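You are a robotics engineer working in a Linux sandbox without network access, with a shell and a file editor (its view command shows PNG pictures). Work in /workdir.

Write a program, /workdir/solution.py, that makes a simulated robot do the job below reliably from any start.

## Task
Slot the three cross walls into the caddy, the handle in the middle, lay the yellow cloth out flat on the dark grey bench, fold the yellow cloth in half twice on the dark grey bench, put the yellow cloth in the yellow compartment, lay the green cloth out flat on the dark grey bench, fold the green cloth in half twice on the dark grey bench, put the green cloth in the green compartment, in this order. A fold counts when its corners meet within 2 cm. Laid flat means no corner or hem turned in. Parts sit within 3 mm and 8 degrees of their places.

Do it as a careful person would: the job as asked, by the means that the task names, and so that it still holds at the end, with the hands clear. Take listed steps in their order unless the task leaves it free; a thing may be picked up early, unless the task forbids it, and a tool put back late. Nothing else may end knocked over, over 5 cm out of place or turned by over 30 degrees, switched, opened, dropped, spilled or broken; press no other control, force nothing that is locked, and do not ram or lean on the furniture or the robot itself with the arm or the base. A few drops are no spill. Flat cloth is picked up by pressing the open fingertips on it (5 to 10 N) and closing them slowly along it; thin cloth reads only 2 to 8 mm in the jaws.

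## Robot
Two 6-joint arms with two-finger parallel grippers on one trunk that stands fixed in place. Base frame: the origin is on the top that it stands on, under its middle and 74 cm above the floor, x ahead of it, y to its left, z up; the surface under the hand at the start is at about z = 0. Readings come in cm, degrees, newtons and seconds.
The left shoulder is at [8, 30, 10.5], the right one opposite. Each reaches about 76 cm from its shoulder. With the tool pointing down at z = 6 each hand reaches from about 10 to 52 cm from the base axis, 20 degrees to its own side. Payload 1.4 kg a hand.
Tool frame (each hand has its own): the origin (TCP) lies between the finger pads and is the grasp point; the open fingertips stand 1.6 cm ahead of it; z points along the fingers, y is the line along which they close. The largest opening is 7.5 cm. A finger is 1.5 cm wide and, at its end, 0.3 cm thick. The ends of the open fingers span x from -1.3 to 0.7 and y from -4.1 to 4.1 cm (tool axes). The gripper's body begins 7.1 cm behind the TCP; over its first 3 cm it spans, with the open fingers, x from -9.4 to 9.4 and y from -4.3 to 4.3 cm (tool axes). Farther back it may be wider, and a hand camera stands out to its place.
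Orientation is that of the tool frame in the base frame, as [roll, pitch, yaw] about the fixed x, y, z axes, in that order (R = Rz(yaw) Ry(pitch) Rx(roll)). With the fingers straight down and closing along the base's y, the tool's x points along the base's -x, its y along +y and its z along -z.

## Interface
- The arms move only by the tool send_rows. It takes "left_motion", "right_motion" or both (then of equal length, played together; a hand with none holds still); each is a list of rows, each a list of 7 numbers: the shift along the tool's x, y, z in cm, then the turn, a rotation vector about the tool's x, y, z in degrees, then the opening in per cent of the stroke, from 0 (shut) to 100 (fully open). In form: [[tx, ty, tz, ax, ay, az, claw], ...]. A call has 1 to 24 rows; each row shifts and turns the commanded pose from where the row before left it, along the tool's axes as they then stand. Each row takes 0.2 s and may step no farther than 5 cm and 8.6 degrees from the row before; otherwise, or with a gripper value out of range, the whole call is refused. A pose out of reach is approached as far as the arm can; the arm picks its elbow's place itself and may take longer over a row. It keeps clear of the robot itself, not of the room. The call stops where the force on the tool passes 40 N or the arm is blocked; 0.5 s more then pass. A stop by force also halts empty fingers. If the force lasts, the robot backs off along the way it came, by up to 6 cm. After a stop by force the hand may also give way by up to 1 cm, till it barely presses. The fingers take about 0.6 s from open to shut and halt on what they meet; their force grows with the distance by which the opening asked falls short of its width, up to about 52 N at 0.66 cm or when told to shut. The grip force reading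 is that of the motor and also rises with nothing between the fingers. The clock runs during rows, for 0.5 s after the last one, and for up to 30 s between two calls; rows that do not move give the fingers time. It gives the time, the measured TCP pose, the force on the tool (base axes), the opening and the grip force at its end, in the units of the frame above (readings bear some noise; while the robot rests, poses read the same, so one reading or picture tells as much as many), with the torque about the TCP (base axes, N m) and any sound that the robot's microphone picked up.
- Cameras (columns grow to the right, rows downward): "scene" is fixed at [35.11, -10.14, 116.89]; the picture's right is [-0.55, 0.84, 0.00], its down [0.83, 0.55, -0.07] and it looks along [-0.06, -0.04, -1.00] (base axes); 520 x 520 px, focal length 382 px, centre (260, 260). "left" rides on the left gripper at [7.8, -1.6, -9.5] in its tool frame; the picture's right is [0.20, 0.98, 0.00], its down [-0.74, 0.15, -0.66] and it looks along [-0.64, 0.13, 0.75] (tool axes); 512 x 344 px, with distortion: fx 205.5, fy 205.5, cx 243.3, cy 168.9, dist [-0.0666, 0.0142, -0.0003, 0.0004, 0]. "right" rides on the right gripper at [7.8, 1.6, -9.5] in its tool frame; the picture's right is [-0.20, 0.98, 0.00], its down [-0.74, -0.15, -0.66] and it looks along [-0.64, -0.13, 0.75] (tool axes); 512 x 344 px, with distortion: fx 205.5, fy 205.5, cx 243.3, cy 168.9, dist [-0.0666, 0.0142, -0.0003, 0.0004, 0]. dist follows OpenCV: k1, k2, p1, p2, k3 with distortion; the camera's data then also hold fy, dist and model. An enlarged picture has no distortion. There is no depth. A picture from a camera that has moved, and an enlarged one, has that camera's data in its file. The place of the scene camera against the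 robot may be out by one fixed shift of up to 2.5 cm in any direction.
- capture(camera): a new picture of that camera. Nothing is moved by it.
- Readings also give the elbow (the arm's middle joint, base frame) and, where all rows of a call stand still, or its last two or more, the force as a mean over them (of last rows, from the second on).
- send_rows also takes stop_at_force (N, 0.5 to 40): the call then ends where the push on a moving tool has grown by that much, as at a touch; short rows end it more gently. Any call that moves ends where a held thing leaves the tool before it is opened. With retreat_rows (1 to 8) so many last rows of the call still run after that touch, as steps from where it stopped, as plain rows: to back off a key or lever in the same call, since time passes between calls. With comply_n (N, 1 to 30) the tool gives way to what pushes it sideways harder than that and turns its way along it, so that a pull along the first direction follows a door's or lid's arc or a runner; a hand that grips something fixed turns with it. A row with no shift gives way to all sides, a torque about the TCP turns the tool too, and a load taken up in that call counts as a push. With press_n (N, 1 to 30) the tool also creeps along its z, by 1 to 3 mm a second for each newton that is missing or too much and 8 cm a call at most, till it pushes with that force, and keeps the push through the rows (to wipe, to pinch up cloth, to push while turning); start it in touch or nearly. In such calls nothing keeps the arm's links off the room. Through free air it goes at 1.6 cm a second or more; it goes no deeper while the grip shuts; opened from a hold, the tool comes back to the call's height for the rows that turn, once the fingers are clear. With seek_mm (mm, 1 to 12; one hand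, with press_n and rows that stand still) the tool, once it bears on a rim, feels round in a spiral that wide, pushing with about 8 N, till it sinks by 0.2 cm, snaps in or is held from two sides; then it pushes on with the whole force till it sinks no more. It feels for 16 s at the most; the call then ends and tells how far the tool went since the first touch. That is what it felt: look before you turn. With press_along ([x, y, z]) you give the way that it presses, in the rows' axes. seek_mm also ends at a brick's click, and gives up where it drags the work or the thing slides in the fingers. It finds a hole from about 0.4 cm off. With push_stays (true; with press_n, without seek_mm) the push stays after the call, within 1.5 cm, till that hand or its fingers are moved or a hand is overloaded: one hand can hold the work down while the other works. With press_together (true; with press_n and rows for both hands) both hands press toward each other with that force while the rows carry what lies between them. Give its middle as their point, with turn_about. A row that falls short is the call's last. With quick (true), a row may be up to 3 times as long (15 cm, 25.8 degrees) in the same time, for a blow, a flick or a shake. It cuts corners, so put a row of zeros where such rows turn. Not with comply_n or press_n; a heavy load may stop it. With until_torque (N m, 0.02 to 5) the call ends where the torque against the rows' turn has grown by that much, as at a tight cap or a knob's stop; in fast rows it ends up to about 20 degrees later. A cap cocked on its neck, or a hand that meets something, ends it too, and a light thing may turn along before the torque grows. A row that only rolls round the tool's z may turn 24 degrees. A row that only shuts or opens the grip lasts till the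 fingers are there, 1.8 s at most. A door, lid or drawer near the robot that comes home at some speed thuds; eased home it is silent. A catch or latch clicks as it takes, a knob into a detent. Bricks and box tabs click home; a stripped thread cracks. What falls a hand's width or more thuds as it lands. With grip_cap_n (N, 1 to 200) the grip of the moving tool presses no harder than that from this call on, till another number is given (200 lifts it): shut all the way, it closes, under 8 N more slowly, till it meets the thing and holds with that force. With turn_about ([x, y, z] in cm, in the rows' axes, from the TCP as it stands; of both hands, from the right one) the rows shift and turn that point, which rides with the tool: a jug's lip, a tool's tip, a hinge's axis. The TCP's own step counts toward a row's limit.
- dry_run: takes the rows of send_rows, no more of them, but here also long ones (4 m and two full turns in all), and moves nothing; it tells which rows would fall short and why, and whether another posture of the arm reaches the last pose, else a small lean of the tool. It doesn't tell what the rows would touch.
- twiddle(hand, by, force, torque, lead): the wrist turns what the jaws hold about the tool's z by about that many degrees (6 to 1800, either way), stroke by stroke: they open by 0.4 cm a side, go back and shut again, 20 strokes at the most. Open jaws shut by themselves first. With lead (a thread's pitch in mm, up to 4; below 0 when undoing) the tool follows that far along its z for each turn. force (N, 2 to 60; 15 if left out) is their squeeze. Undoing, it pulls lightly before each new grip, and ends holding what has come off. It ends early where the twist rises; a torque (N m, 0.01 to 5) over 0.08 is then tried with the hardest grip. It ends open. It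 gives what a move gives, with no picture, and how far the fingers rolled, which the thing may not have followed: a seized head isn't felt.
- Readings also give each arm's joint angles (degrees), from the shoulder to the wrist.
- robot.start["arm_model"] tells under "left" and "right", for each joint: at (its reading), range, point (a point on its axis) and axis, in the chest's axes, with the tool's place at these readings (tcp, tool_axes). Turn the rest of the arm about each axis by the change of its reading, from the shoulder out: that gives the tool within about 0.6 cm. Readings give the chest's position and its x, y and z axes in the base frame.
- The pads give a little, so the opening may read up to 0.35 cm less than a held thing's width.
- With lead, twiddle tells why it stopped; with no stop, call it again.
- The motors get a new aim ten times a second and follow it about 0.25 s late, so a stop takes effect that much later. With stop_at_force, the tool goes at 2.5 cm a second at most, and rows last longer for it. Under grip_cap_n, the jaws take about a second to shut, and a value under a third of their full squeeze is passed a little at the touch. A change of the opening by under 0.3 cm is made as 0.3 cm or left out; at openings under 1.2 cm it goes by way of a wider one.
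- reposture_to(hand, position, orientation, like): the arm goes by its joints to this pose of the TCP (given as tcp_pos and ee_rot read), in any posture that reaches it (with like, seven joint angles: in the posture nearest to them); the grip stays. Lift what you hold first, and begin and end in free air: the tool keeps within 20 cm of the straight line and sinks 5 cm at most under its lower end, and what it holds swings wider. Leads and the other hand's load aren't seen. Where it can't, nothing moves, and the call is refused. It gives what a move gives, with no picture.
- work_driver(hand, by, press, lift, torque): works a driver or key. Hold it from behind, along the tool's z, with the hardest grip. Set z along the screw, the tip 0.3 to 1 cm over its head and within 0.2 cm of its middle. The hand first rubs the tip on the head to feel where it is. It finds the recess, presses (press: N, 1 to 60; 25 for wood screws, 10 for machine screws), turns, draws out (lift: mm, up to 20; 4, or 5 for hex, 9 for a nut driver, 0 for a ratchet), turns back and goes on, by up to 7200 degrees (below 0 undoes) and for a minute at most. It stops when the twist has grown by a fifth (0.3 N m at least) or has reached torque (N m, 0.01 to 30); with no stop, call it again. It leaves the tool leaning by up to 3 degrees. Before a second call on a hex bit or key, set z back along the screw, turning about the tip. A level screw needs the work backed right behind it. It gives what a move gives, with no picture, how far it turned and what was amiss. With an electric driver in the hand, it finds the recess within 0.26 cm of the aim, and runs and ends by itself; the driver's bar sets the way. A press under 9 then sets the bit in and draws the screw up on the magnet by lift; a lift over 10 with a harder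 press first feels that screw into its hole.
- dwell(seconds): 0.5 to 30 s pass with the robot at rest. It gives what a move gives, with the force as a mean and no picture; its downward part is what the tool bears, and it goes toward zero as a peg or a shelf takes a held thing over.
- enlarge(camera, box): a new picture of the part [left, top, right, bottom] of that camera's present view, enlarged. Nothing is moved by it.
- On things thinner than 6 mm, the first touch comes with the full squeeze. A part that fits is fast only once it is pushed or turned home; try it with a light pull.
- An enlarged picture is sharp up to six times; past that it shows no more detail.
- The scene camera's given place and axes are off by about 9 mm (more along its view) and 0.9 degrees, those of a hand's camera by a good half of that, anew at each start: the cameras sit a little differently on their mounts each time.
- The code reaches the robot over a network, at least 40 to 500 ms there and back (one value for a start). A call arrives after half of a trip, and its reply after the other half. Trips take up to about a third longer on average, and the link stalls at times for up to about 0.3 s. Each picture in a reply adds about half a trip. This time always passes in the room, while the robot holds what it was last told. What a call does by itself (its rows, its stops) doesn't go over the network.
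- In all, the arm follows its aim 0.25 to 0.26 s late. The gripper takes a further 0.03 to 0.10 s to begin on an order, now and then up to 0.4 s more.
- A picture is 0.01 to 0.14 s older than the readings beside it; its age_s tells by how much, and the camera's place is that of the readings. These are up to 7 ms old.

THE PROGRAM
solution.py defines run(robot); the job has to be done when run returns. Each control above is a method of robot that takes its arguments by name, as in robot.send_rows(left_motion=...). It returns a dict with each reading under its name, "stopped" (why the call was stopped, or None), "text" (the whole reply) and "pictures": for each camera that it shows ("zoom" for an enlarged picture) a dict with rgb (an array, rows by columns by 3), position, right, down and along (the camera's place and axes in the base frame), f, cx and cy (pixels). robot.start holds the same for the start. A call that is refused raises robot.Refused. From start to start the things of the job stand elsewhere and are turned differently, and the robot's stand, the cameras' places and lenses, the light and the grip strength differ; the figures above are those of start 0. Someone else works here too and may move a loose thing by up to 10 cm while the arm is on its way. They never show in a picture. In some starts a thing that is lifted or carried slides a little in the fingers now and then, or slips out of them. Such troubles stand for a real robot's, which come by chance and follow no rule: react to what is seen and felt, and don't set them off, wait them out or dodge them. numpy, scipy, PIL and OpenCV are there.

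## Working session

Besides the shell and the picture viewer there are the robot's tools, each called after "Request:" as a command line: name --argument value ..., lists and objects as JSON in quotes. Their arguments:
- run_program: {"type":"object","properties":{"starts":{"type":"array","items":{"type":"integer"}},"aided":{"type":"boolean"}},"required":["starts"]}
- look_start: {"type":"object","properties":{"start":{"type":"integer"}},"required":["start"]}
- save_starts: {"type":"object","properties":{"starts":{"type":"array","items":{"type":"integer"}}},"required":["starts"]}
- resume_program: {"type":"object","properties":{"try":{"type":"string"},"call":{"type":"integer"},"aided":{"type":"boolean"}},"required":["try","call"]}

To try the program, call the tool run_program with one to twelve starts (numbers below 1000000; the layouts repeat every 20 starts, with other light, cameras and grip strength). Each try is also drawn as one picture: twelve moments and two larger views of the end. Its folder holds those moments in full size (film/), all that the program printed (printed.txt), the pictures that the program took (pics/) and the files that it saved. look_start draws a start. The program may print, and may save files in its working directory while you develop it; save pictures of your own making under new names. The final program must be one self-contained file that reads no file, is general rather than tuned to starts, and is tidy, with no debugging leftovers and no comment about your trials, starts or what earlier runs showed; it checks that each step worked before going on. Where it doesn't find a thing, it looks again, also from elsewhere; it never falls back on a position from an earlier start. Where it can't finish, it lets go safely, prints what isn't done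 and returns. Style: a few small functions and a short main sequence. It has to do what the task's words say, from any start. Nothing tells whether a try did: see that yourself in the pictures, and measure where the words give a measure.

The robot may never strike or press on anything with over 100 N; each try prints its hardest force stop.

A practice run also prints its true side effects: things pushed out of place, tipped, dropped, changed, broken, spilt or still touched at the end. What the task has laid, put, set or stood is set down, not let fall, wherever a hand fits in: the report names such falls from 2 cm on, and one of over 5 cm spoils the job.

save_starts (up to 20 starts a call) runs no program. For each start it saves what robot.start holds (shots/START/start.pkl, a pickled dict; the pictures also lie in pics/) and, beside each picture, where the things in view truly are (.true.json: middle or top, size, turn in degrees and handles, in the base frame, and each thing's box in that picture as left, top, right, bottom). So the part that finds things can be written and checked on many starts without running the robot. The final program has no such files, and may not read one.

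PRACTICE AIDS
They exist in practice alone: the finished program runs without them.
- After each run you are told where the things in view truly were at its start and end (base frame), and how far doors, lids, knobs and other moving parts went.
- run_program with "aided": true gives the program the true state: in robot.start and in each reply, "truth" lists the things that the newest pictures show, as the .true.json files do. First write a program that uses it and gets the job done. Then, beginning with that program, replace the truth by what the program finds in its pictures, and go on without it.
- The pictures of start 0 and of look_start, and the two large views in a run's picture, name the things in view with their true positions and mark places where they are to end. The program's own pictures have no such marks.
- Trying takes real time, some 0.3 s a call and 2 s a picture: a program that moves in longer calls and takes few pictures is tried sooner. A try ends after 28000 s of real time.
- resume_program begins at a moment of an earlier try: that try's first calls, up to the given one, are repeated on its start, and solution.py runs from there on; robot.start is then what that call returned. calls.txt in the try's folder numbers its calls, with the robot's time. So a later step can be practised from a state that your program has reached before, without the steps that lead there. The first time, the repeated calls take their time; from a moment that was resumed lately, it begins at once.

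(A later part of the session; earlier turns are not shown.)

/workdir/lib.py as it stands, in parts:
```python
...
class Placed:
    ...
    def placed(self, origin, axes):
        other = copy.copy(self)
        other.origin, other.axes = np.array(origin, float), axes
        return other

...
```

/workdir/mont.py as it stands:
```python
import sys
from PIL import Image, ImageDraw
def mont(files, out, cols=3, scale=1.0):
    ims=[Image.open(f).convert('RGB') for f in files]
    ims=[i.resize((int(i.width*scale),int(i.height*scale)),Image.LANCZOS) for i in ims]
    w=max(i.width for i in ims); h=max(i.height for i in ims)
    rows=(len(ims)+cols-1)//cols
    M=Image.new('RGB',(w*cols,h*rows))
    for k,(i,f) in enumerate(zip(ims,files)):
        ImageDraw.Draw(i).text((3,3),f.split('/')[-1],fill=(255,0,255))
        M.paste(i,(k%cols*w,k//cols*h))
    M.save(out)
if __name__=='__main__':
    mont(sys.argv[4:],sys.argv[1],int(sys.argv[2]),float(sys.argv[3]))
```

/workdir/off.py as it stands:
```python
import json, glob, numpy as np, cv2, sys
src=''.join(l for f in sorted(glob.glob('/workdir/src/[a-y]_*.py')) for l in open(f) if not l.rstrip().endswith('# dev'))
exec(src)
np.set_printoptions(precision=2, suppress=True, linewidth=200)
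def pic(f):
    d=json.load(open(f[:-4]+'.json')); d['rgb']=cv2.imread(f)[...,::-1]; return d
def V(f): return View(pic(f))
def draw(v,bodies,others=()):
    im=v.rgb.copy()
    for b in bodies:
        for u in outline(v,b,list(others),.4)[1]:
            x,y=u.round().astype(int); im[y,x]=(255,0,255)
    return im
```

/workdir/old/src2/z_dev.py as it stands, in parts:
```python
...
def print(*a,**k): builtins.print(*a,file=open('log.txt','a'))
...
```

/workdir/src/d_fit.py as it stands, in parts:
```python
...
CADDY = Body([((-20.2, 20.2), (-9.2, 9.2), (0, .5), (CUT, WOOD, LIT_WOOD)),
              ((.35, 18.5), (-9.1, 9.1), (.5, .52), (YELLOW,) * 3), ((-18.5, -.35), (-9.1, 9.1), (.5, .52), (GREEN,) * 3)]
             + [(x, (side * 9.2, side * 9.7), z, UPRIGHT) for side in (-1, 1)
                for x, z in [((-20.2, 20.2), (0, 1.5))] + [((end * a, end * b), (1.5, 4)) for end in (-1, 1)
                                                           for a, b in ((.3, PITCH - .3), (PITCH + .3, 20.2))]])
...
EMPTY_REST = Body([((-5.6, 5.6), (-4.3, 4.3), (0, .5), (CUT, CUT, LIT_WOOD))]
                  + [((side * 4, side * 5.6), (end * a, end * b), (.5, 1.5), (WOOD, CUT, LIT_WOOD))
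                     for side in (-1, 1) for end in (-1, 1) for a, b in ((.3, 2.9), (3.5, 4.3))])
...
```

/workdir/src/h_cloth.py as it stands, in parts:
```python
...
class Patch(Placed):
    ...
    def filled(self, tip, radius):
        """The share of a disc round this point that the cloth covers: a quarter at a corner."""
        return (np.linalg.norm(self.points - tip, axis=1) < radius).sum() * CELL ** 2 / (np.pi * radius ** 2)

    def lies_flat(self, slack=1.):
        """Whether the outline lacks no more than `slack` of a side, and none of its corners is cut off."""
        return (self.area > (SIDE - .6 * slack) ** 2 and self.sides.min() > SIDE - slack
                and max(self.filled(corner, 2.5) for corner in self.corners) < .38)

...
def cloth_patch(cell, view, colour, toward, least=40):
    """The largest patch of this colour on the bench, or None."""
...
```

Request:
run_program --starts '[312,313,314,315,316,317,318,319,324,325,330,331]'

```text
start 312: the program ran to its end; ended at 973 s after 522 calls; force stops 0; side effects: none; picture: runs/089_start312/film.png
truly, at the start (base frame, cm): end wall middle [31.0, -28.2, 2.3], turned -157.0 degrees; handle wall middle [29.8, -25.2, 3.6], turned -157.0 degrees; end wall middle [28.6, -22.3, 2.3], turned -157.0 degrees; yellow cloth middle [34.8, -60.8, 0.1], its own corners [[50.5, -73.8, 0.1], [48.0, -45.9, 0.1], [19.7, -48.5, 0.1], [22.5, -75.9, 0.3]], 100% lying open; dark grey bench top [13.5, -29.0, 0.0], turned 90.0 degrees; yellow compartment top [35.4, 5.5, 0.5], turned 90.0 degrees; green cloth middle [12.9, -63.9, 1.2], its own corners [[7.0, -74.7, 0.2], [21.0, -71.8, 0.1], [21.6, -55.2, 0.1], [2.6, -53.2, 0.1]], 43% lying open; green compartment top [16.6,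 5.5, 0.5], turned 90.0 degrees; wall rest middle [29.8, -25.2, 0.8], turned 113.0 degrees; cloth caddy middle [26.0, 5.5, 2.0], turned 90.0 degrees
truly, at the end (base frame, cm): end wall middle [44.8, 5.8, 2.3], turned -90.0 degrees; handle wall middle [26.1, 5.7, 3.6], turned -90.0 degrees; end wall middle [7.3, 5.5, 2.3], turned -90.0 degrees; yellow cloth middle [35.4, 5.3, 0.8], its own corners [[42.4, -1.6, 0.8], [42.0, -1.7, 0.9], [41.4, -0.9, 1.1], [41.8, -1.0, 0.6]], 27% lying open; dark grey bench top [13.5, -29.0, 0.0], turned 90.0 degrees; yellow compartment top [35.5, 5.7, 0.5], turned 90.0 degrees; green cloth middle [16.3, 5.2, 0.9], its own corners [[23.2, -2.0, 0.7], [22.5, -2.1, 1.0], [22.1, -1.4, 1.3], [22.5, -0.9, 0.6]], 27% lying open; green compartment top [16.7, 5.6, 0.5], turned 90.0 degrees; cloth caddy middle [26.1, 5.7, 2.0], turned 90.0 degrees; wall rest middle [29.8, -25.1, 0.8], turned 112.0 degrees
All done.

start 313: the program ran to its end; ended at 1414 s after 803 calls; force stops 0; side effects: none; picture: runs/089_start313/film.png
truly, at the start (base frame, cm): end wall middle [30.5, -18.9, 2.3], turned -151.0 degrees; handle wall middle [29.0, -16.1, 3.6], turned -151.0 degrees; end wall middle [27.4, -13.2, 2.3], turned -151.0 degrees; yellow cloth middle [39.6, -58.9, 0.1], its own corners [[54.4, -73.1, 0.1], [53.8, -45.0, 0.1], [25.4, -45.5, 0.1], [26.1, -72.8, 0.3]], 100% lying open; dark grey bench top [18.5, -29.0, 0.0], turned 90.0 degrees; yellow compartment top [40.4, 5.5, 0.5], turned 90.0 degrees; green cloth middle [17.9, -63.9, 1.2], its own corners [[12.0, -74.7, 0.2], [26.0, -71.8, 0.1], [26.5, -55.1, 0.1], [7.6, -53.2, 0.1]], 43% lying open; green compartment top [21.6, 5.5, 0.5], turned 90.0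 degrees; wall rest middle [29.0, -16.1, 0.8], turned 119.0 degrees; cloth caddy middle [31.0, 5.5, 2.0], turned 90.0 degrees
truly, at the end (base frame, cm): end wall middle [49.6, 5.4, 2.3], turned -90.0 degrees; handle wall middle [30.8, 5.5, 3.6], turned -90.0 degrees; end wall middle [12.0, 5.5, 2.3], turned -90.0 degrees; yellow cloth middle [39.7, 5.3, 0.9], its own corners [[46.1, -2.3, 0.9], [45.9, -2.0, 1.2], [45.8, -1.1, 1.8], [45.7, -1.1, 0.6]], 27% lying open; dark grey bench top [18.5, -29.0, 0.0], turned 90.0 degrees; yellow compartment top [40.2, 5.5, 0.5], turned 90.0 degrees; green cloth middle [38.4, -28.6, 0.2], its own corners [[22.7, -16.2, 1.2], [26.8, -42.9, 1.5], [53.3, -40.9, 0.3], [49.6, -13.7, 0.1]], 98% lying open; green compartment top [21.4, 5.5, 0.5], turned 90.0 degrees; cloth caddy middle [30.8, 5.5, 2.0], turned 90.0 degrees; wipes carton middle [-8.0, 24.0, 5.5], turned 86.0 degrees
Trying again: a part is not where it was.
Trying again: stopped in row 6 (right hand): the held thing left the tool; the commanded pose is now the measured one.
Trying again: the fingers did not get all the layers.
Trying again: the fingers did not get all the layers.
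Trying again: the fold is not even.
Gave up: the green cloth could not be laid flat. Not done: fold and put away the green cloth, put the wall rest back, draw the hands clear

start 314: the program ran to its end; ended at 1096 s after 495 calls; force stops 0; side effects: none; picture: runs/089_start314/film.png
truly, at the start (base frame, cm): end wall middle [27.7, -18.9, 2.3], turned -152.0 degrees; handle wall middle [26.2, -16.1, 3.6], turned -152.0 degrees; end wall middle [24.7, -13.3, 2.3], turned -152.0 degrees; yellow cloth middle [38.1, -68.7, 0.0], its own corners [[53.0, -83.0, -0.1], [52.4, -54.8, 0.1], [24.0, -55.0, 0.1], [24.7, -83.1, 0.3]], 100% lying open; dark grey bench top [13.5, -29.0, 0.0], turned 90.0 degrees; yellow compartment top [35.4, 5.5, 0.5], turned 90.0 degrees; green cloth middle [13.0, -62.0, 0.1], its own corners [[28.6, -75.5, 0.1], [26.6, -47.4, 0.1], [-1.8, -49.0, 0.1], [0.3, -77.1, 0.1]], 100% lying open; green compartment top [16.6, 5.5, 0.5], turned 90.0 degrees; wall rest middle [26.2, -16.1, 0.8], turned 118.0 degrees; cloth caddy middle [26.0, 5.5, 2.0], turned 90.0 degrees
truly, at the end (base frame, cm): end wall middle [44.7, 5.6, 2.3], turned -90.0 degrees; handle wall middle [25.9, 5.5, 3.6], turned -90.0 degrees; end wall middle [7.2, 5.4, 2.3], turned -90.0 degrees; yellow cloth middle [35.1, 5.3, 0.8], its own corners [[41.6, -2.1, 0.7], [41.3, -1.9, 1.0], [40.8, -1.2, 1.2], [40.8, -1.4, 0.6]], 27% lying open; dark grey bench top [13.5, -29.0, 0.0], turned 90.0 degrees; yellow compartment top [35.3, 5.5, 0.5], turned 90.0 degrees; green cloth middle [16.4, 5.8, 0.9], its own corners [[23.7, -0.7, 0.7], [22.6, -1.5, 1.3], [22.3, -0.3, 1.5], [23.2, -0.3, 0.6]], 28% lying open; green compartment top [16.5, 5.5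, 0.5], turned 90.0 degrees; cloth caddy middle [25.9, 5.5, 2.0], turned 90.0 degrees; wipes carton middle [-13.0, 24.0, 5.5], turned 86.0 degrees
All done.

start 315: the program ran to its end; ended at 1042 s after 508 calls; force stops 0; side effects: none; picture: runs/089_start315/film.png
truly, at the start (base frame, cm): end wall middle [33.8, -19.9, 2.3], turned -171.0 degrees; handle wall middle [33.3, -16.8, 3.6], turned -171.0 degrees; end wall middle [32.8, -13.6, 2.3], turned -171.0 degrees; yellow cloth middle [41.2, -69.5, 0.1], its own corners [[56.9, -82.9, 0.1], [54.7, -54.8, 0.1], [26.4, -56.6, 0.1], [28.6, -84.6, 0.3]], 100% lying open; yellow compartment top [40.4, 5.5, 0.5], turned 90.0 degrees; green cloth middle [10.8, -62.6, 0.0], its own corners [[18.2, -81.9, 0.1], [29.6, -56.2, 0.1], [3.9, -44.2, 0.1], [-7.5, -70.0, 0.1]], 100% lying open; green compartment top [21.6, 5.5, 0.5], turned 90.0 degrees; wall rest middle [33.3, -16.8, 0.8], turned 99.0 degrees; cloth caddy middle [31.0, 5.5, 2.0], turned 90.0 degrees
truly, at the end (base frame, cm): end wall middle [49.8, 5.5, 2.3], turned -90.0 degrees; handle wall middle [31.0, 5.4, 3.6], turned -90.0 degrees; end wall middle [12.2, 5.4, 2.3], turned -90.0 degrees; yellow cloth middle [40.7, 4.8, 0.8], its own corners [[47.5, -2.7, 0.7], [47.0, -2.5, 1.0], [46.6, -1.5, 1.7], [46.7, -2.0, 0.6]], 28% lying open; dark grey bench top [18.5, -29.0, 0.0], turned 90.0 degrees; yellow compartment top [40.4, 5.5, 0.5], turned 90.0 degrees; green cloth middle [21.5, 5.2, 0.8], its own corners [[28.6, -2.0, 0.8], [27.8, -1.9, 1.1], [27.7, -1.2, 1.1], [27.9, -1.2, 0.6]], 27% lying open; green compartment top [21.6, 5.5, 0.5], turned 90.0 degrees; cloth caddy middle [31.0, 5.5, 2.0], turned 90.0 degrees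; wipes carton middle [-8.0, 24.0, 5.5], turned 86.0 degrees
Trying again: a part is not where it was.
All done.

start 316: the program ran to its end; ended at 1186 s after 520 calls; force stops 0; side effects: none; picture: runs/089_start316/film.png
truly, at the start (base frame, cm): end wall middle [33.1, -17.7, 2.3], turned 162.0 degrees; handle wall middle [34.1, -14.7, 3.6], turned 162.0 degrees; end wall middle [35.0, -11.6, 2.3], turned 162.0 degrees; yellow cloth middle [38.7, -65.3, 0.0], its own corners [[51.7, -81.3, 0.1], [54.7, -53.3, 0.1], [26.5, -49.9, 0.1], [23.6, -77.9, 0.1]], 100% lying open; dark grey bench top [18.5, -29.0, 0.0], turned 90.0 degrees; yellow compartment top [40.4, 5.5, 0.5], turned 90.0 degrees; green cloth middle [13.8, -69.7, 0.1], its own corners [[27.8, -84.9, 0.1], [29.0, -56.7, 0.1], [0.7, -55.1, 0.1], [-0.5, -83.2, 0.1]], 100% lying open; green compartment top [21.6, 5.5, 0.5], turned 90.0 degrees; wall rest middle [34.1, -14.7, 0.8], turned 72.0 degrees; cloth caddy middle [31.0, 5.5, 2.0], turned 90.0 degrees
truly, at the end (base frame, cm): end wall middle [49.8, 5.4, 2.3], turned -90.0 degrees; handle wall middle [31.0, 5.5, 3.6], turned -90.0 degrees; end wall middle [12.2, 5.4, 2.3], turned -90.0 degrees; yellow cloth middle [40.0, 4.9, 0.8], its own corners [[46.5, -2.5, 0.7], [46.5, -2.3, 0.9], [46.1, -1.5, 1.8], [46.0, -1.5, 0.6]], 28% lying open; dark grey bench top [18.5, -29.0, 0.0], turned 90.0 degrees; yellow compartment top [40.4, 5.4, 0.5], turned 90.0 degrees; green cloth middle [21.4, 5.3, 0.9], its own corners [[28.2, -1.7, 0.7], [28.0, -1.6, 1.3], [27.8, -0.6, 1.7], [27.7, -0.9, 0.6]], 27% lying open; green compartment top [21.6, 5.4, 0.5], turned 90.0 degrees; cloth caddy middle [31.0, 5.4, 2.0],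 turned 90.0 degrees; wipes carton middle [-8.0, 24.0, 5.5], turned 86.0 degrees
All done.

start 317: the program ran to its end; ended at 1255 s after 557 calls; force stops 0; side effects: none; picture: runs/089_start317/film.png
truly, at the start (base frame, cm): end wall middle [24.5, -17.5, 2.3], turned 176.0 degrees; handle wall middle [24.7, -14.3, 3.6], turned 176.0 degrees; end wall middle [24.9, -11.1, 2.3], turned 176.0 degrees; yellow cloth middle [39.9, -69.3, 0.1], its own corners [[56.5, -81.5, 0.1], [52.3, -53.7, 0.1], [24.2, -57.5, 0.1], [28.4, -85.3, 0.3]], 100% lying open; yellow compartment top [40.4, 5.5, 0.5], turned 90.0 degrees; green cloth middle [14.5, -60.7, 0.1], its own corners [[29.5, -74.9, 0.2], [28.7, -46.7, 0.1], [0.4, -47.1, 0.1], [1.2, -75.2, 0.1]], 100% lying open; green compartment top [21.6, 5.5, 0.5], turned 90.0 degrees; wall rest middle [24.7, -14.3, 0.8], turned 86.0 degrees; cloth caddy middle [31.0, 5.5, 2.0], turned 90.0 degrees
truly, at the end (base frame, cm): end wall middle [49.8, 5.4, 2.3], turned -90.0 degrees; handle wall middle [31.1, 5.5, 3.6], turned -90.0 degrees; end wall middle [12.2, 5.6, 2.3], turned -90.0 degrees; yellow cloth middle [40.0, 4.8, 0.8], its own corners [[46.4, -2.9, 0.7], [46.4, -2.5, 0.9], [46.4, -1.4, 1.6], [45.7, -1.7, 0.6]], 28% lying open; dark grey bench top [18.5, -29.0, 0.0], turned 90.0 degrees; yellow compartment top [40.4, 5.5, 0.5], turned 90.0 degrees; green cloth middle [21.3, 5.2, 0.9], its own corners [[28.0, -2.0, 0.8], [27.9, -1.8, 0.9], [27.4, -1.0, 1.8], [27.6, -1.1, 0.6]], 27% lying open; green compartment top [21.6, 5.5, 0.5], turned 90.0 degrees; cloth caddy middle [31.0, 5.5, 2.0], turned 90.0 degrees; wipes carton middle [-8.0, 24.0, 5.5], turned 86.0 degrees
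Trying again: the fingers did not get all the layers.
All done.

start 318: the program ran to its end; ended at 957 s after 500 calls; force stops 0; side effects: none; picture: runs/089_start318/film.png
truly, at the start (base frame, cm): end wall middle [25.7, -16.9, 2.3], turned -172.0 degrees; handle wall middle [25.2, -13.7, 3.6], turned -172.0 degrees; end wall middle [24.8, -10.5, 2.3], turned -172.0 degrees; yellow cloth middle [35.4, -58.3, 0.0], its own corners [[46.9, -75.4, 0.1], [52.4, -47.8, 0.1], [24.6, -41.8, 0.1], [19.2, -69.4, 0.1]], 100% lying open; dark grey bench top [13.5, -29.0, 0.0], turned 90.0 degrees; yellow compartment top [35.4, 5.5, 0.5], turned 90.0 degrees; green cloth middle [8.0, -67.5, 0.1], its own corners [[22.6, -82.1, 0.1], [22.6, -54.0, 0.2], [-5.7, -53.4, 0.1], [-5.8, -81.6, 0.1]], 100% lying open; green compartment top [16.6, 5.5, 0.5], turned 90.0 degrees; wall rest middle [25.2, -13.7, 0.8], turned 98.0 degrees; cloth caddy middle [26.0, 5.5, 2.0], turned 90.0 degrees
truly, at the end (base frame, cm): end wall middle [44.8, 5.5, 2.3], turned -90.0 degrees; handle wall middle [26.0, 5.6, 3.6], turned -90.0 degrees; end wall middle [7.2, 5.6, 2.3], turned -90.0 degrees; yellow cloth middle [35.0, 5.3, 0.8], its own corners [[41.3, -2.3, 0.8], [41.3, -2.0, 0.9], [41.0, -1.3, 1.0], [40.7, -1.4, 0.6]], 27% lying open; dark grey bench top [13.5, -29.0, 0.0], turned 90.0 degrees; yellow compartment top [35.4, 5.6, 0.5], turned 90.0 degrees; green cloth middle [16.2, 5.1, 0.8], its own corners [[23.6, -1.6, 0.7], [22.8, -1.6, 0.8], [22.8, -1.0, 1.4], [22.9, -1.0, 0.6]], 27% lying open; green compartment top [16.6, 5.5, 0.5], turned 90.0 degrees; cloth caddy middle [26.0, 5.5, 2.0], turned 90.0 degrees; wall rest middle [25.1, -13.6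, 0.8], turned 98.0 degrees
All done.

start 319: the program ran to its end; ended at 972 s after 471 calls; force stops 0; side effects: none; picture: runs/089_start319/film.png
truly, at the start (base frame, cm): end wall middle [27.3, -24.2, 2.3], turned 147.0 degrees; handle wall middle [29.1, -21.5, 3.6], turned 147.0 degrees; end wall middle [30.8, -18.9, 2.3], turned 147.0 degrees; yellow cloth middle [33.5, -59.9, 0.0], its own corners [[46.8, -75.7, 0.1], [49.2, -47.6, 0.1], [21.0, -44.7, 0.1], [18.6, -72.8, 0.1]], 100% lying open; dark grey bench top [13.5, -29.0, 0.0], turned 90.0 degrees; yellow compartment top [35.4, 5.5, 0.5], turned 90.0 degrees; green cloth middle [7.6, -60.8, 0.1], its own corners [[23.3, -74.2, 0.1], [21.1, -46.1, 0.2], [-7.2, -47.9, 0.1], [-5.0, -76.0, 0.1]], 100% lying open; green compartment top [16.6, 5.5, 0.5], turned 90.0 degrees; wall rest middle [29.1, -21.5, 0.8], turned 57.0 degrees; cloth caddy middle [26.0, 5.5, 2.0], turned 90.0 degrees
truly, at the end (base frame, cm): end wall middle [44.7, 5.6, 2.3], turned -90.0 degrees; handle wall middle [26.0, 5.6, 3.6], turned -90.0 degrees; end wall middle [7.2, 5.4, 2.3], turned -90.0 degrees; yellow cloth middle [34.8, 5.4, 0.8], its own corners [[41.3, -2.1, 0.7], [41.2, -1.9, 0.8], [40.7, -1.2, 1.0], [40.8, -1.1, 0.6]], 27% lying open; dark grey bench top [13.5, -29.0, 0.0], turned 90.0 degrees; yellow compartment top [35.3, 5.5, 0.5], turned 90.0 degrees; green cloth middle [16.8, 5.7, 0.9], its own corners [[24.1, -1.2, 0.7], [22.9, -1.6, 0.8], [22.6, -0.6, 1.2], [23.7, -0.3, 0.6]], 28% lying open; green compartment top [16.5, 5.5, 0.5], turned 90.0 degrees; cloth caddy middle [25.9, 5.5, 2.0], turned 90.0 degrees; wall rest middle [29.8, -21.0, 0.8], turned 56.0 degrees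; wipes carton middle [-13.0, 24.0, 5.5], turned 86.0 degrees
All done.

start 324: the program ran to its end; ended at 941 s after 495 calls; force stops 0; side effects: none; picture: runs/089_start324/film.png
truly, at the start (base frame, cm): end wall middle [25.0, -26.5, 2.3], turned -143.0 degrees; handle wall middle [23.1, -24.0, 3.6], turned -143.0 degrees; end wall middle [21.2, -21.4, 2.3], turned -143.0 degrees; yellow cloth middle [36.0, -59.9, 0.1], its own corners [[51.4, -73.6, 0.1], [49.8, -45.5, 0.1], [21.4, -46.7, 0.1], [23.1, -74.8, 0.3]], 100% lying open; dark grey bench top [13.5, -29.0, 0.0], turned 90.0 degrees; yellow compartment top [35.4, 5.5, 0.5], turned 90.0 degrees; green cloth middle [8.8, -65.7, 0.1], its own corners [[23.9, -79.7, 0.1], [22.9, -51.7, 0.2], [-5.5, -52.2, 0.1], [-4.4, -80.3, 0.1]], 100% lying open; green compartment top [16.6, 5.5, 0.5], turned 90.0 degrees; wall rest middle [23.1, -24.0, 0.8], turned 127.0 degrees; cloth caddy middle [26.0, 5.5, 2.0], turned 90.0 degrees
truly, at the end (base frame, cm): end wall middle [44.6, 5.6, 2.3], turned -90.0 degrees; handle wall middle [25.8, 5.5, 3.6], turned -90.0 degrees; end wall middle [7.1, 5.5, 2.3], turned -90.0 degrees; yellow cloth middle [34.9, 5.2, 0.8], its own corners [[41.5, -2.0, 0.7], [41.5, -1.9, 0.8], [41.1, -1.3, 1.0], [40.9, -1.2, 0.6]], 27% lying open; dark grey bench top [13.5, -29.0, 0.0], turned 90.0 degrees; yellow compartment top [35.2, 5.5, 0.5], turned 90.0 degrees; green cloth middle [16.3, 4.8, 0.9], its own corners [[22.4, -2.7, 0.7], [23.1, -2.4, 1.0], [22.9, -1.6, 1.2], [22.0, -1.5, 0.6]], 28% lying open; green compartment top [16.4, 5.5, 0.5], turned 90.0 degrees; cloth caddy middle [25.8, 5.5, 2.0], turned 90.0 degrees; wall rest middle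 [22.6, -23.5, 0.8], turned 126.0 degrees; wipes carton middle [-13.0, 24.0, 5.5], turned 86.0 degrees
All done.

start 325: the program ran to its end; ended at 1139 s after 532 calls; force stops 0; side effects: none; picture: runs/089_start325/film.png
truly, at the start (base frame, cm): end wall middle [32.7, -21.4, 2.3], turned -143.0 degrees; handle wall middle [30.7, -18.9, 3.6], turned -143.0 degrees; end wall middle [28.8, -16.3, 2.3], turned -143.0 degrees; yellow cloth middle [34.2, -58.8, 0.0], its own corners [[49.8, -72.3, 0.1], [47.8, -44.3, 0.1], [19.5, -45.8, 0.1], [21.5, -73.8, 0.1]], 100% lying open; dark grey bench top [13.5, -29.0, 0.0], turned 90.0 degrees; yellow compartment top [35.4, 5.5, 0.5], turned 90.0 degrees; green cloth middle [7.6, -63.2, 0.1], its own corners [[24.2, -75.3, 0.1], [19.9, -47.5, 0.2], [-8.2, -51.5, 0.1], [-3.8, -79.3, 0.1]], 100% lying open; green compartment top [16.6, 5.5, 0.5], turned 90.0 degrees; wall rest middle [30.7, -18.9, 0.8], turned 127.0 degrees; cloth caddy middle [26.0, 5.5, 2.0], turned 90.0 degrees
truly, at the end (base frame, cm): end wall middle [44.9, 5.5, 2.3], turned -90.0 degrees; handle wall middle [26.1, 5.5, 3.6], turned -90.0 degrees; end wall middle [7.3, 5.6, 2.3], turned -90.0 degrees; yellow cloth middle [35.4, 5.1, 0.9], its own corners [[42.3, -2.5, 0.6], [41.8, -2.4, 0.8], [41.5, -0.7, 0.9], [40.5, -2.0, 0.6]], 27% lying open; dark grey bench top [13.5, -29.0, 0.0], turned 90.0 degrees; yellow compartment top [35.5, 5.5, 0.5], turned 90.0 degrees; green cloth middle [16.5, 5.1, 0.9], its own corners [[22.8, -2.6, 0.8], [22.5, -2.6, 1.0], [22.5, -1.4, 1.5], [22.4, -1.4, 0.6]], 28% lying open; green compartment top [16.7, 5.5, 0.5], turned 90.0 degrees; cloth caddy middle [26.1, 5.5, 2.0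], turned 90.0 degrees; wall rest middle [30.8, -18.5, 0.8], turned 127.0 degrees
Trying again: the fingers did not get the whole fold.
All done.

start 330: the program ran to its end; ended at 253 s after 140 calls; force stops 0; side effects: none; picture: runs/089_start330/film.png
truly, at the start (base frame, cm): end wall middle [29.4, -23.1, 2.3], turned 174.0 degrees; handle wall middle [29.7, -19.9, 3.6], turned 174.0 degrees; end wall middle [30.1, -16.8, 2.3], turned 174.0 degrees; yellow cloth middle [39.0, -66.0, 0.0], its own corners [[52.2, -81.9, 0.1], [53.2, -54.0, -3.0], [26.7, -50.7, 0.1], [24.0, -78.7, 0.3]], 100% lying open; dark grey bench top [13.5, -29.0, 0.0], turned 90.0 degrees; yellow compartment top [35.4, 5.5, 0.5], turned 90.0 degrees; green cloth middle [12.1, -60.5, 0.1], its own corners [[24.0, -77.3, 0.2], [28.8, -49.6, 0.1], [1.0, -44.3, 0.1], [-3.8, -72.0, 0.1]], 100% lying open; green compartment top [16.6, 5.5, 0.5], turned 90.0 degrees; wall rest middle [29.7, -19.9, 0.8], turned 84.0 degrees; cloth caddy middle [26.0, 5.5, 2.0], turned 90.0 degrees
truly, at the end (base frame, cm): end wall middle [44.8, 5.4, 2.3], turned -90.0 degrees; handle wall middle [26.0, 5.6, 3.6], turned -90.0 degrees; end wall middle [7.2, 5.4, 2.3], turned -90.0 degrees; yellow cloth middle [39.0, -66.0, 0.0], its own corners [[52.2, -81.9, 0.1], [53.2, -54.0, -3.0], [26.7, -50.7, 0.1], [24.0, -78.7, 0.3]], 100% lying open; dark grey bench top [13.5, -29.0, 0.0], turned 90.0 degrees; yellow compartment top [35.4, 5.5, 0.5], turned 90.0 degrees; green cloth middle [12.1, -60.5, 0.1], its own corners [[24.0, -77.3, 0.2], [28.8, -49.6, 0.1], [1.0, -44.3, 0.1], [-3.8, -72.0, 0.1]], 100% lying open; green compartment top [16.6, 5.5, 0.5], turned 90.0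 degrees; wall rest middle [31.7, -29.6, 0.8], turned 15.0 degrees; cloth caddy middle [26.0, 5.5, 2.0], turned 90.0 degrees; wipes carton middle [-13.0, 24.0, 5.5], turned 86.0 degrees
Trying again: a pose was out of reach.
Gave up: the wall rest was not found. Not done: move the wall rest aside, fold and put away the yellow cloth, fold and put away the green cloth, put the wall rest back, draw the hands clear

start 331: the program ran to its end; ended at 906 s after 469 calls; force stops 0; side effects: none; picture: runs/089_start331/film.png
truly, at the start (base frame, cm): end wall middle [31.4, -20.7, 2.3], turned 176.0 degrees; handle wall middle [31.6, -17.5, 3.6], turned 176.0 degrees; end wall middle [31.8, -14.3, 2.3], turned 176.0 degrees; yellow cloth middle [44.3, -66.8, 0.0], its own corners [[59.3, -79.3, -3.2], [57.0, -51.4, 0.1], [28.8, -54.8, 0.1], [32.7, -82.7, 0.1]], 100% lying open; yellow compartment top [40.4, 5.5, 0.5], turned 90.0 degrees; green cloth middle [16.2, -71.2, 0.1], its own corners [[34.1, -81.5, 0.3], [26.8, -54.3, 0.1], [-0.8, -61.3, 0.1], [6.6, -88.4, 0.1]], 100% lying open; green compartment top [21.6, 5.5, 0.5], turned 90.0 degrees; wall rest middle [31.6, -17.5, 0.8], turned 86.0 degrees; cloth caddy middle [31.0, 5.5, 2.0], turned 90.0 degrees
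truly, at the end (base frame, cm): end wall middle [49.7, 5.8, 2.3], turned -90.0 degrees; handle wall middle [30.9, 5.7, 3.6], turned -90.0 degrees; end wall middle [12.1, 5.5, 2.3], turned -90.0 degrees; yellow cloth middle [40.2, 5.1, 0.8], its own corners [[46.9, -2.1, 0.7], [46.4, -2.0, 1.1], [46.3, -1.0, 1.6], [46.3, -1.4, 0.6]], 28% lying open; dark grey bench top [18.5, -29.0, 0.0], turned 90.0 degrees; yellow compartment top [40.3, 5.6, 0.5], turned 90.0 degrees; green cloth middle [21.5, 5.3, 0.8], its own corners [[28.6, -1.8, 0.7], [27.9, -1.8, 1.1], [27.5, -0.9, 1.7], [27.9, -1.2, 0.6]], 27% lying open; green compartment top [21.5, 5.5, 0.5], turned 90.0 degrees; cloth caddy middle [30.9, 5.6, 2.0], turned 90.0 degrees; wipes carton middle [-8.0, 24.0, 5.5], turned 86.0 degrees
All done.
```

```bash
cd /workdir; P=runs/089_start330; tail -28 $P/calls.txt | tr '\n' ';'; ls $P/pics | grep png | tail -9 | tr '\n' ' '; python3 mont.py m1.png 4 0.75 $(ls $P/pics/*.png | tail -8); P=runs/089_start313; ls $P/pics | grep png | tail -62 | tr '\n' ' '
```

```text
113 197.9 s send_rows;114 203.6 s send_rows;115 208.3 s send_rows;116 209.9 s send_rows;117 210.8 s send_rows;118 213.0 s send_rows;119 214.0 s reposture_to;120 214.9 s reposture_to;121 216.1 s send_rows;122 217.0 s reposture_to;123 219.4 s send_rows;124 224.3 s send_rows;125 224.5 s capture;126 225.8 s enlarge;127 228.2 s send_rows;128 228.4 s capture;129 233.4 s send_rows;130 233.7 s capture;131 241.4 s send_rows;132 241.7 s capture;133 244.9 s reposture_to;134 246.3 s send_rows;135 247.2 s reposture_to;136 248.9 s send_rows;137 249.8 s reposture_to;138 250.9 s send_rows;139 251.9 s reposture_to;140 253.0 s send_rows;127_zoom.png 129_right.png 130_zoom.png 134_right.png 152_scene.png 153_zoom.png 155_scene.png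 157_scene.png 159_scene.png 198_zoom.png 200_left.png 201_right.png 225_zoom.png 241_zoom.png 258_zoom.png 264_right.png 286_right.png 289_right.png 291_right.png 310_zoom.png 312_scene.png 313_zoom.png 328_zoom.png 342_zoom.png 366_zoom.png 369_scene.png 377_scene.png 386_zoom.png 395_zoom.png 403_zoom.png 413_scene.png 421_zoom.png 423_left.png 424_right.png 443_zoom.png 457_zoom.png 475_zoom.png 481_right.png 510_zoom.png 516_right.png 552_zoom.png 558_right.png 579_right.png 581_right.png 583_right.png 602_zoom.png 613_scene.png 616_zoom.png 629_zoom.png 633_left.png 634_right.png 670_zoom.png 672_zoom.png 685_zoom.png 689_left.png 690_right.png 725_zoom.png 733_zoom.png 741_zoom.png 750_zoom.png 758_zoom.png 760_zoom.png 775_zoom.png 783_zoom.png 792_zoom.png 800_zoom.png 808_zoom.png 822_zoom.png 831_zoom.png 839_zoom.png 847_zoom.png 
```

View /workdir/m1.png

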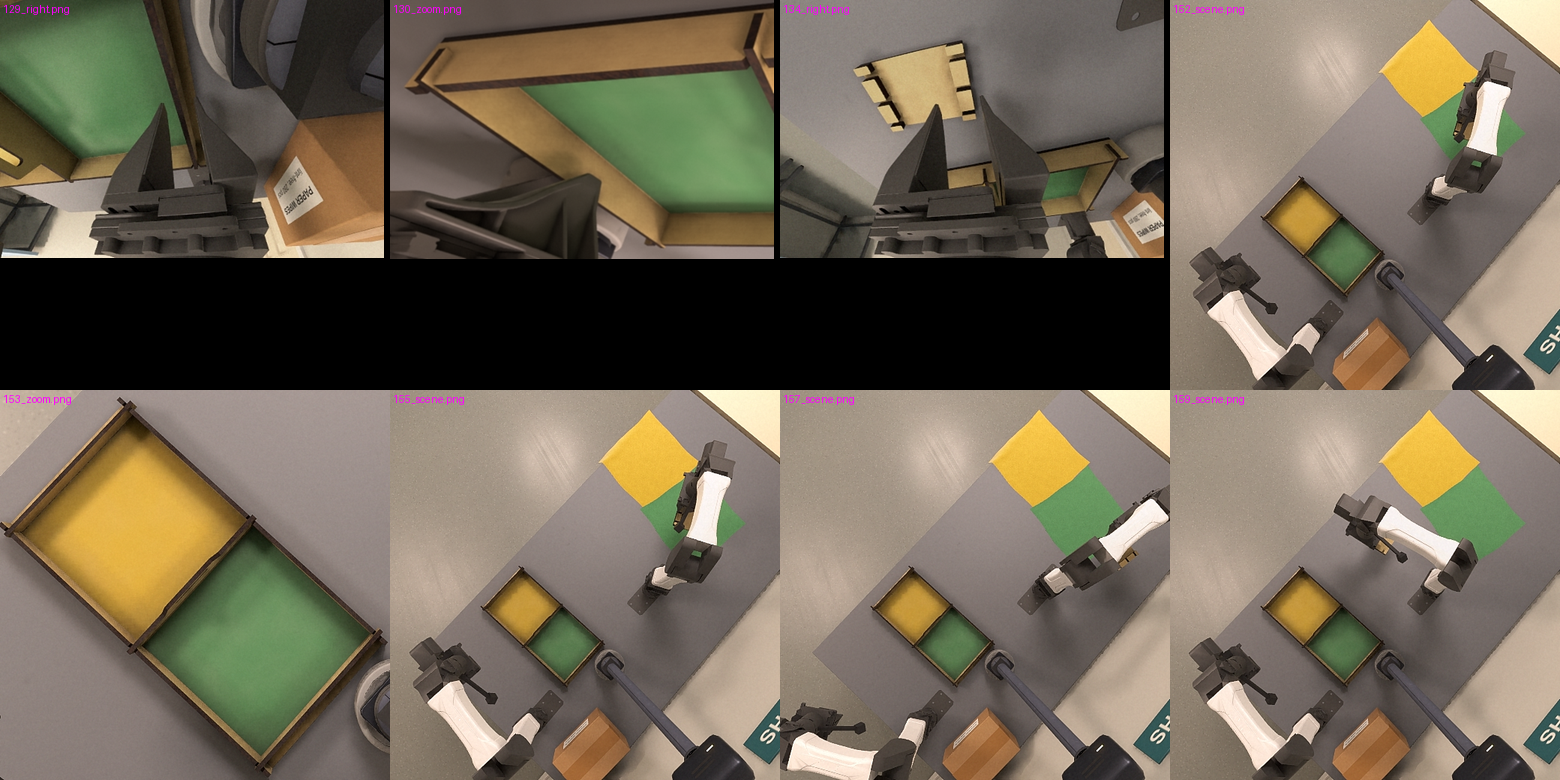

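```bash
cd /workdir; P=runs/089_start313/pics; python3 mont.py m1.png 5 0.62 $(for n in 377_scene 386_zoom 403_zoom 421_zoom 443_zoom 475_zoom 510_zoom 552_zoom 602_zoom 616_zoom 481_right 516_right 558_right 579_right 583_right; do echo $P/$n.png; done); python3 mont.py m2.png 6 0.52 $(for n in 629 670 672 685 725 733 741 750 758 760 775 783 792 800 808 822 831 839 847; do echo $P/${n}_zoom.png; done)
```

```text
(no output)
```

View /workdir/m1.png

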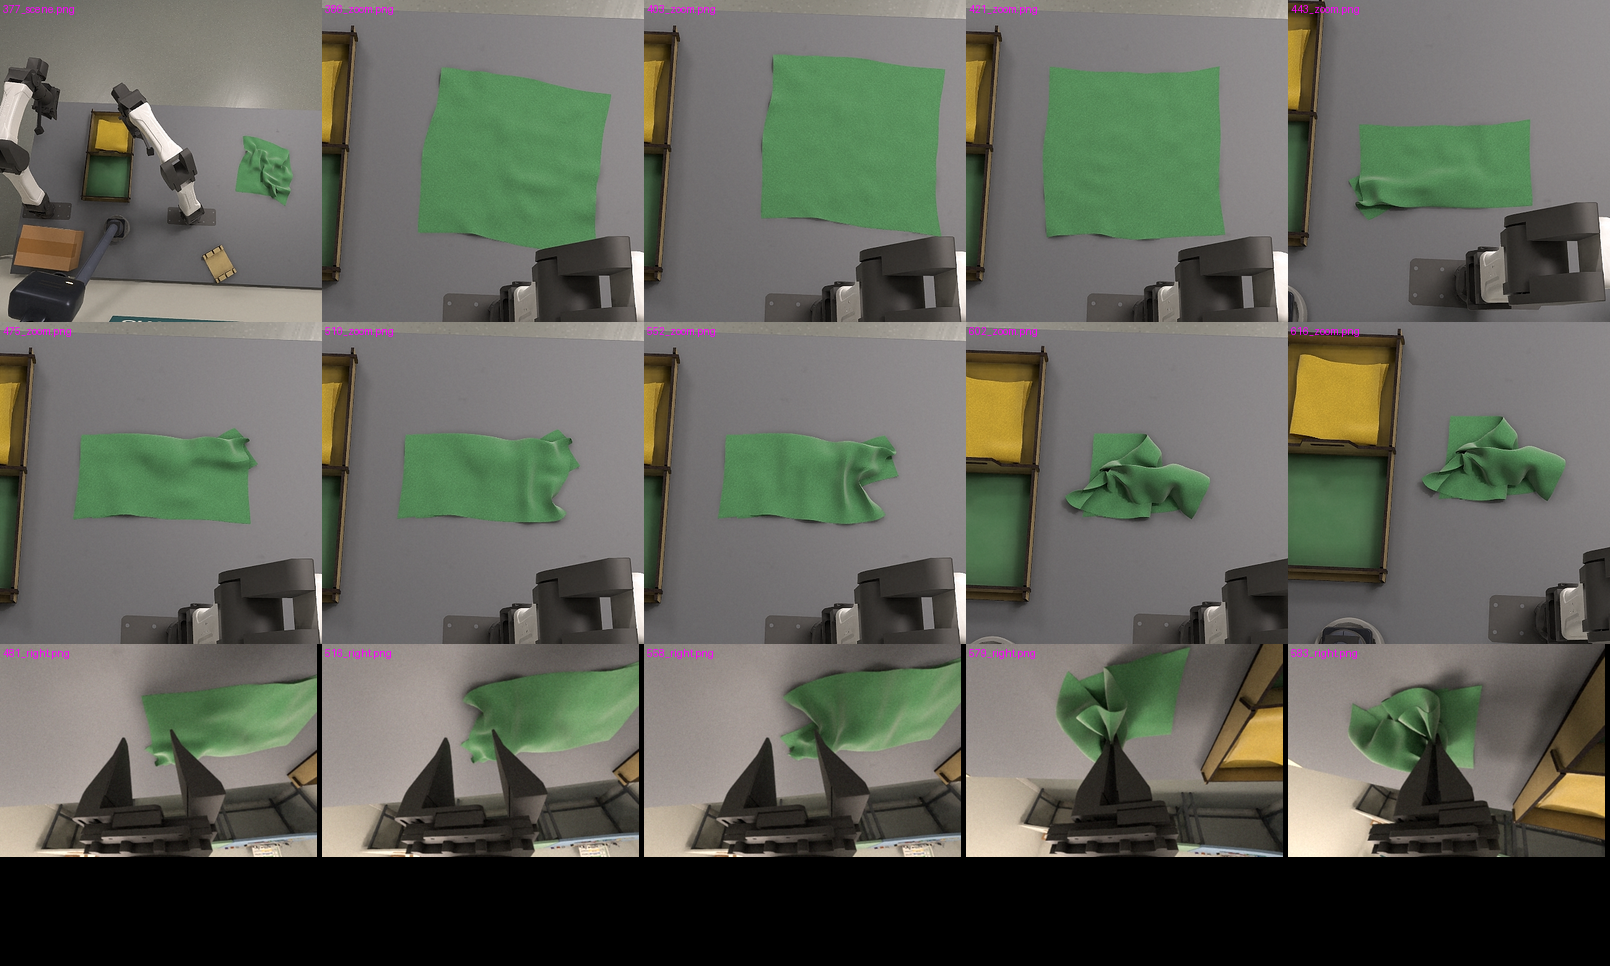

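View /workdir/m2.png

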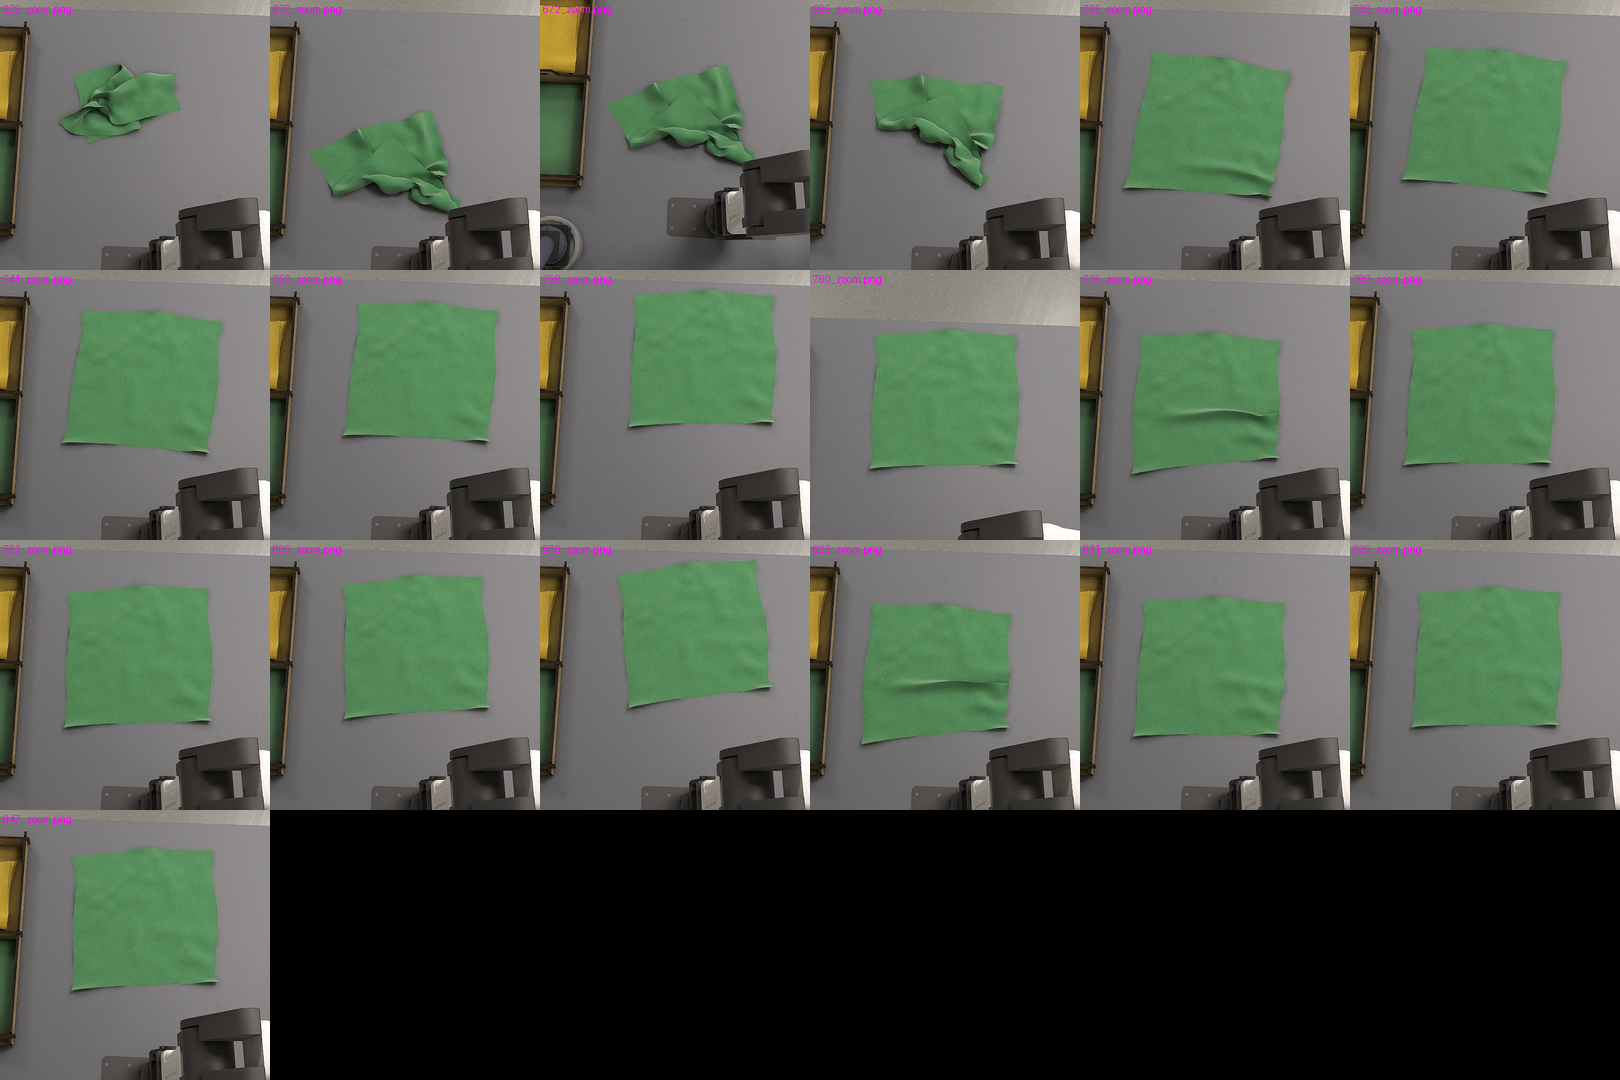

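```bash
cd /workdir; cat > t41.py <<'E'
from off import *
import types
def show(f,cx):
    v=V(f)
    cell=types.SimpleNamespace(caddy=CADDY.placed([cx,5.5,0],np.eye(3)),rest=EMPTY_REST.placed([-5,-41,0],np.eye(3)))
    for col in ('green',):
        p=cloth_patch(cell,v,col,0.)
        if p is not None: print(f[-13:],p.origin[:2],f'{p.angle:.0f}',p.size,f'{p.area:.0f}',p.sides,np.array([p.filled(c,2.5) for c in p.corners]),'bow',p.bow,p.lies_flat(1.5),p.lies_flat(2.3))
for n in (386,395,403,421,443,457,475,725,733,741,750,760,775,783,792,800,808,822,831,839,847): show(f'runs/089_start313/pics/{n}_zoom.png',31)
E
python3 t41.py; P=runs/089_start313/pics; python3 - <<'E'
import cv2,numpy as np
P='/workdir/runs/089_start313/pics/'
a=cv2.resize(cv2.imread(P+'443_zoom.png')[170:390,60:280],(660,660),interpolation=cv2.INTER_CUBIC)
b=cv2.resize(cv2.imread(P+'847_zoom.png')[150:370,110:330],(660,660),interpolation=cv2.INTER_CUBIC)
c=np.vstack([cv2.resize(cv2.imread(P+n),(491,330)) for n in ('423_left.png','424_right.png')])
cv2.imwrite('/workdir/m1.png',np.hstack([c,a,b]))
E
```

```text
/386_zoom.png [ 30.8  -31.35] -7 [28.64 29.02] 754 [27.78 27.69 27.35 24.13] [0.3  0.29 0.32 0.28] bow [-0.22  0.64] False False
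/395_zoom.png [ 32.37 -32.67] -6 [28.79 28.97] 772 [28.07 27.42 27.37 25.88] [0.3  0.31 0.31 0.31] bow [-0.   0.4] False False
/403_zoom.png [ 34.11 -34.21] -3 [28.89 29.1 ] 777 [27.99 27.37 27.81 27.58] [0.3  0.3  0.27 0.3 ] bow [0.3 0.4] True True
/421_zoom.png [ 32.21 -27.43] 1 [29.16 28.8 ] 778 [27.78 27.97 27.39 27.76] [0.28 0.3  0.3  0.28] bow [-0.37  0.27] True True
/443_zoom.png [ 23.41 -25.62] 4 [15.72 29.75] 382 [27.43 14.86 26.34 13.75] [0.29 0.38 0.32 0.26] bow [-0.01  0.45] False False
/457_zoom.png [ 30.99 -27.22] -84 [15.86 29.6 ] 384 [27.63 15.26 25.69 13.93] [0.28 0.35 0.31 0.25] bow [0.   0.51] False False
/475_zoom.png [ 31.92 -27.46] 1 [16.03 29.35] 386 [25.8  13.76 27.56 14.85] [0.31 0.27 0.28 0.41] bow [ 0.1  -0.44] False False
/725_zoom.png [ 31.84 -25.66] -7 [29.22 28.07] 729 [27.13 27.73 26.5  24.94] [0.29 0.24 0.33 0.27] bow [0.22 0.02] False False
/733_zoom.png [ 33.73 -27.05] -6 [28.91 28.14] 746 [27.42 26.83 26.75 26.62] [0.3  0.26 0.26 0.28] bow [ 0.34 -0.15] False True
/741_zoom.png [ 35.65 -28.53] -4 [28.85 28.09] 745 [27.68 26.78 26.56 26.34] [0.27 0.28 0.29 0.28] bow [ 0.28 -0.18] False True
/750_zoom.png [ 37.5  -30.03] -3 [28.99 28.14] 747 [27.55 26.8  26.75 26.46] [0.3  0.27 0.27 0.29] bow [ 0.33 -0.12] False True
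/760_zoom.png [ 40.21 -32.  ] 1 [28.97 28.28] 744 [27.38 26.95 26.64 26.15] [0.3  0.26 0.29 0.28] bow [ 0.35 -0.15] False True
/775_zoom.png [ 30.7 -25.1] 0 [28.8 28. ] 705 [27.2  27.3  26.96 23.2 ] [0.29 0.28 0.26 0.28] bow [0.23 0.5 ] False False
/783_zoom.png [ 32.4 -26. ] 0 [29.  28.2] 747 [27.63 26.9  26.95 26.51] [0.28 0.26 0.27 0.25] bow [ 0.28 -0.15] False True
/792_zoom.png [ 34.4 -27.4] 2 [29.01 28.27] 748 [27.45 26.77 26.87 26.55] [0.3  0.26 0.27 0.29] bow [ 0.33 -0.21] False True
/800_zoom.png [ 36.62 -28.6 ] 4 [28.94 28.19] 748 [27.51 26.82 26.76 26.38] [0.28 0.27 0.28 0.3 ] bow [ 0.3  -0.21] False True
/808_zoom.png [ 39.66 -30.23] 8 [28.88 28.39] 747 [27.33 26.99 26.85 26.32] [0.29 0.28 0.26 0.29] bow [ 0.27 -0.12] False True
/822_zoom.png [ 30.5 -25.1] 0 [28.4 28.4] 695 [27.26 27.4  26.99 22.21] [0.28 0.25 0.29 0.28] bow [0.26 0.61] False False
/831_zoom.png [ 32.1 -25.9] 0 [28.8 28.4] 743 [27.37 26.8  26.85 26.02] [0.31 0.25 0.26 0.29] bow [ 0.32 -0.13] False True
/839_zoom.png [ 34.05 -27.26] 0 [28.9  28.13] 749 [27.59 26.75 26.75 26.65] [0.3  0.27 0.26 0.27] bow [ 0.33 -0.16] False True
/847_zoom.png [ 36.05 -28.45] 3 [28.88 28.29] 749 [27.52 26.89 26.71 26.51] [0.27 0.27 0.29 0.27] bow [ 0.25 -0.2 ] False True
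```

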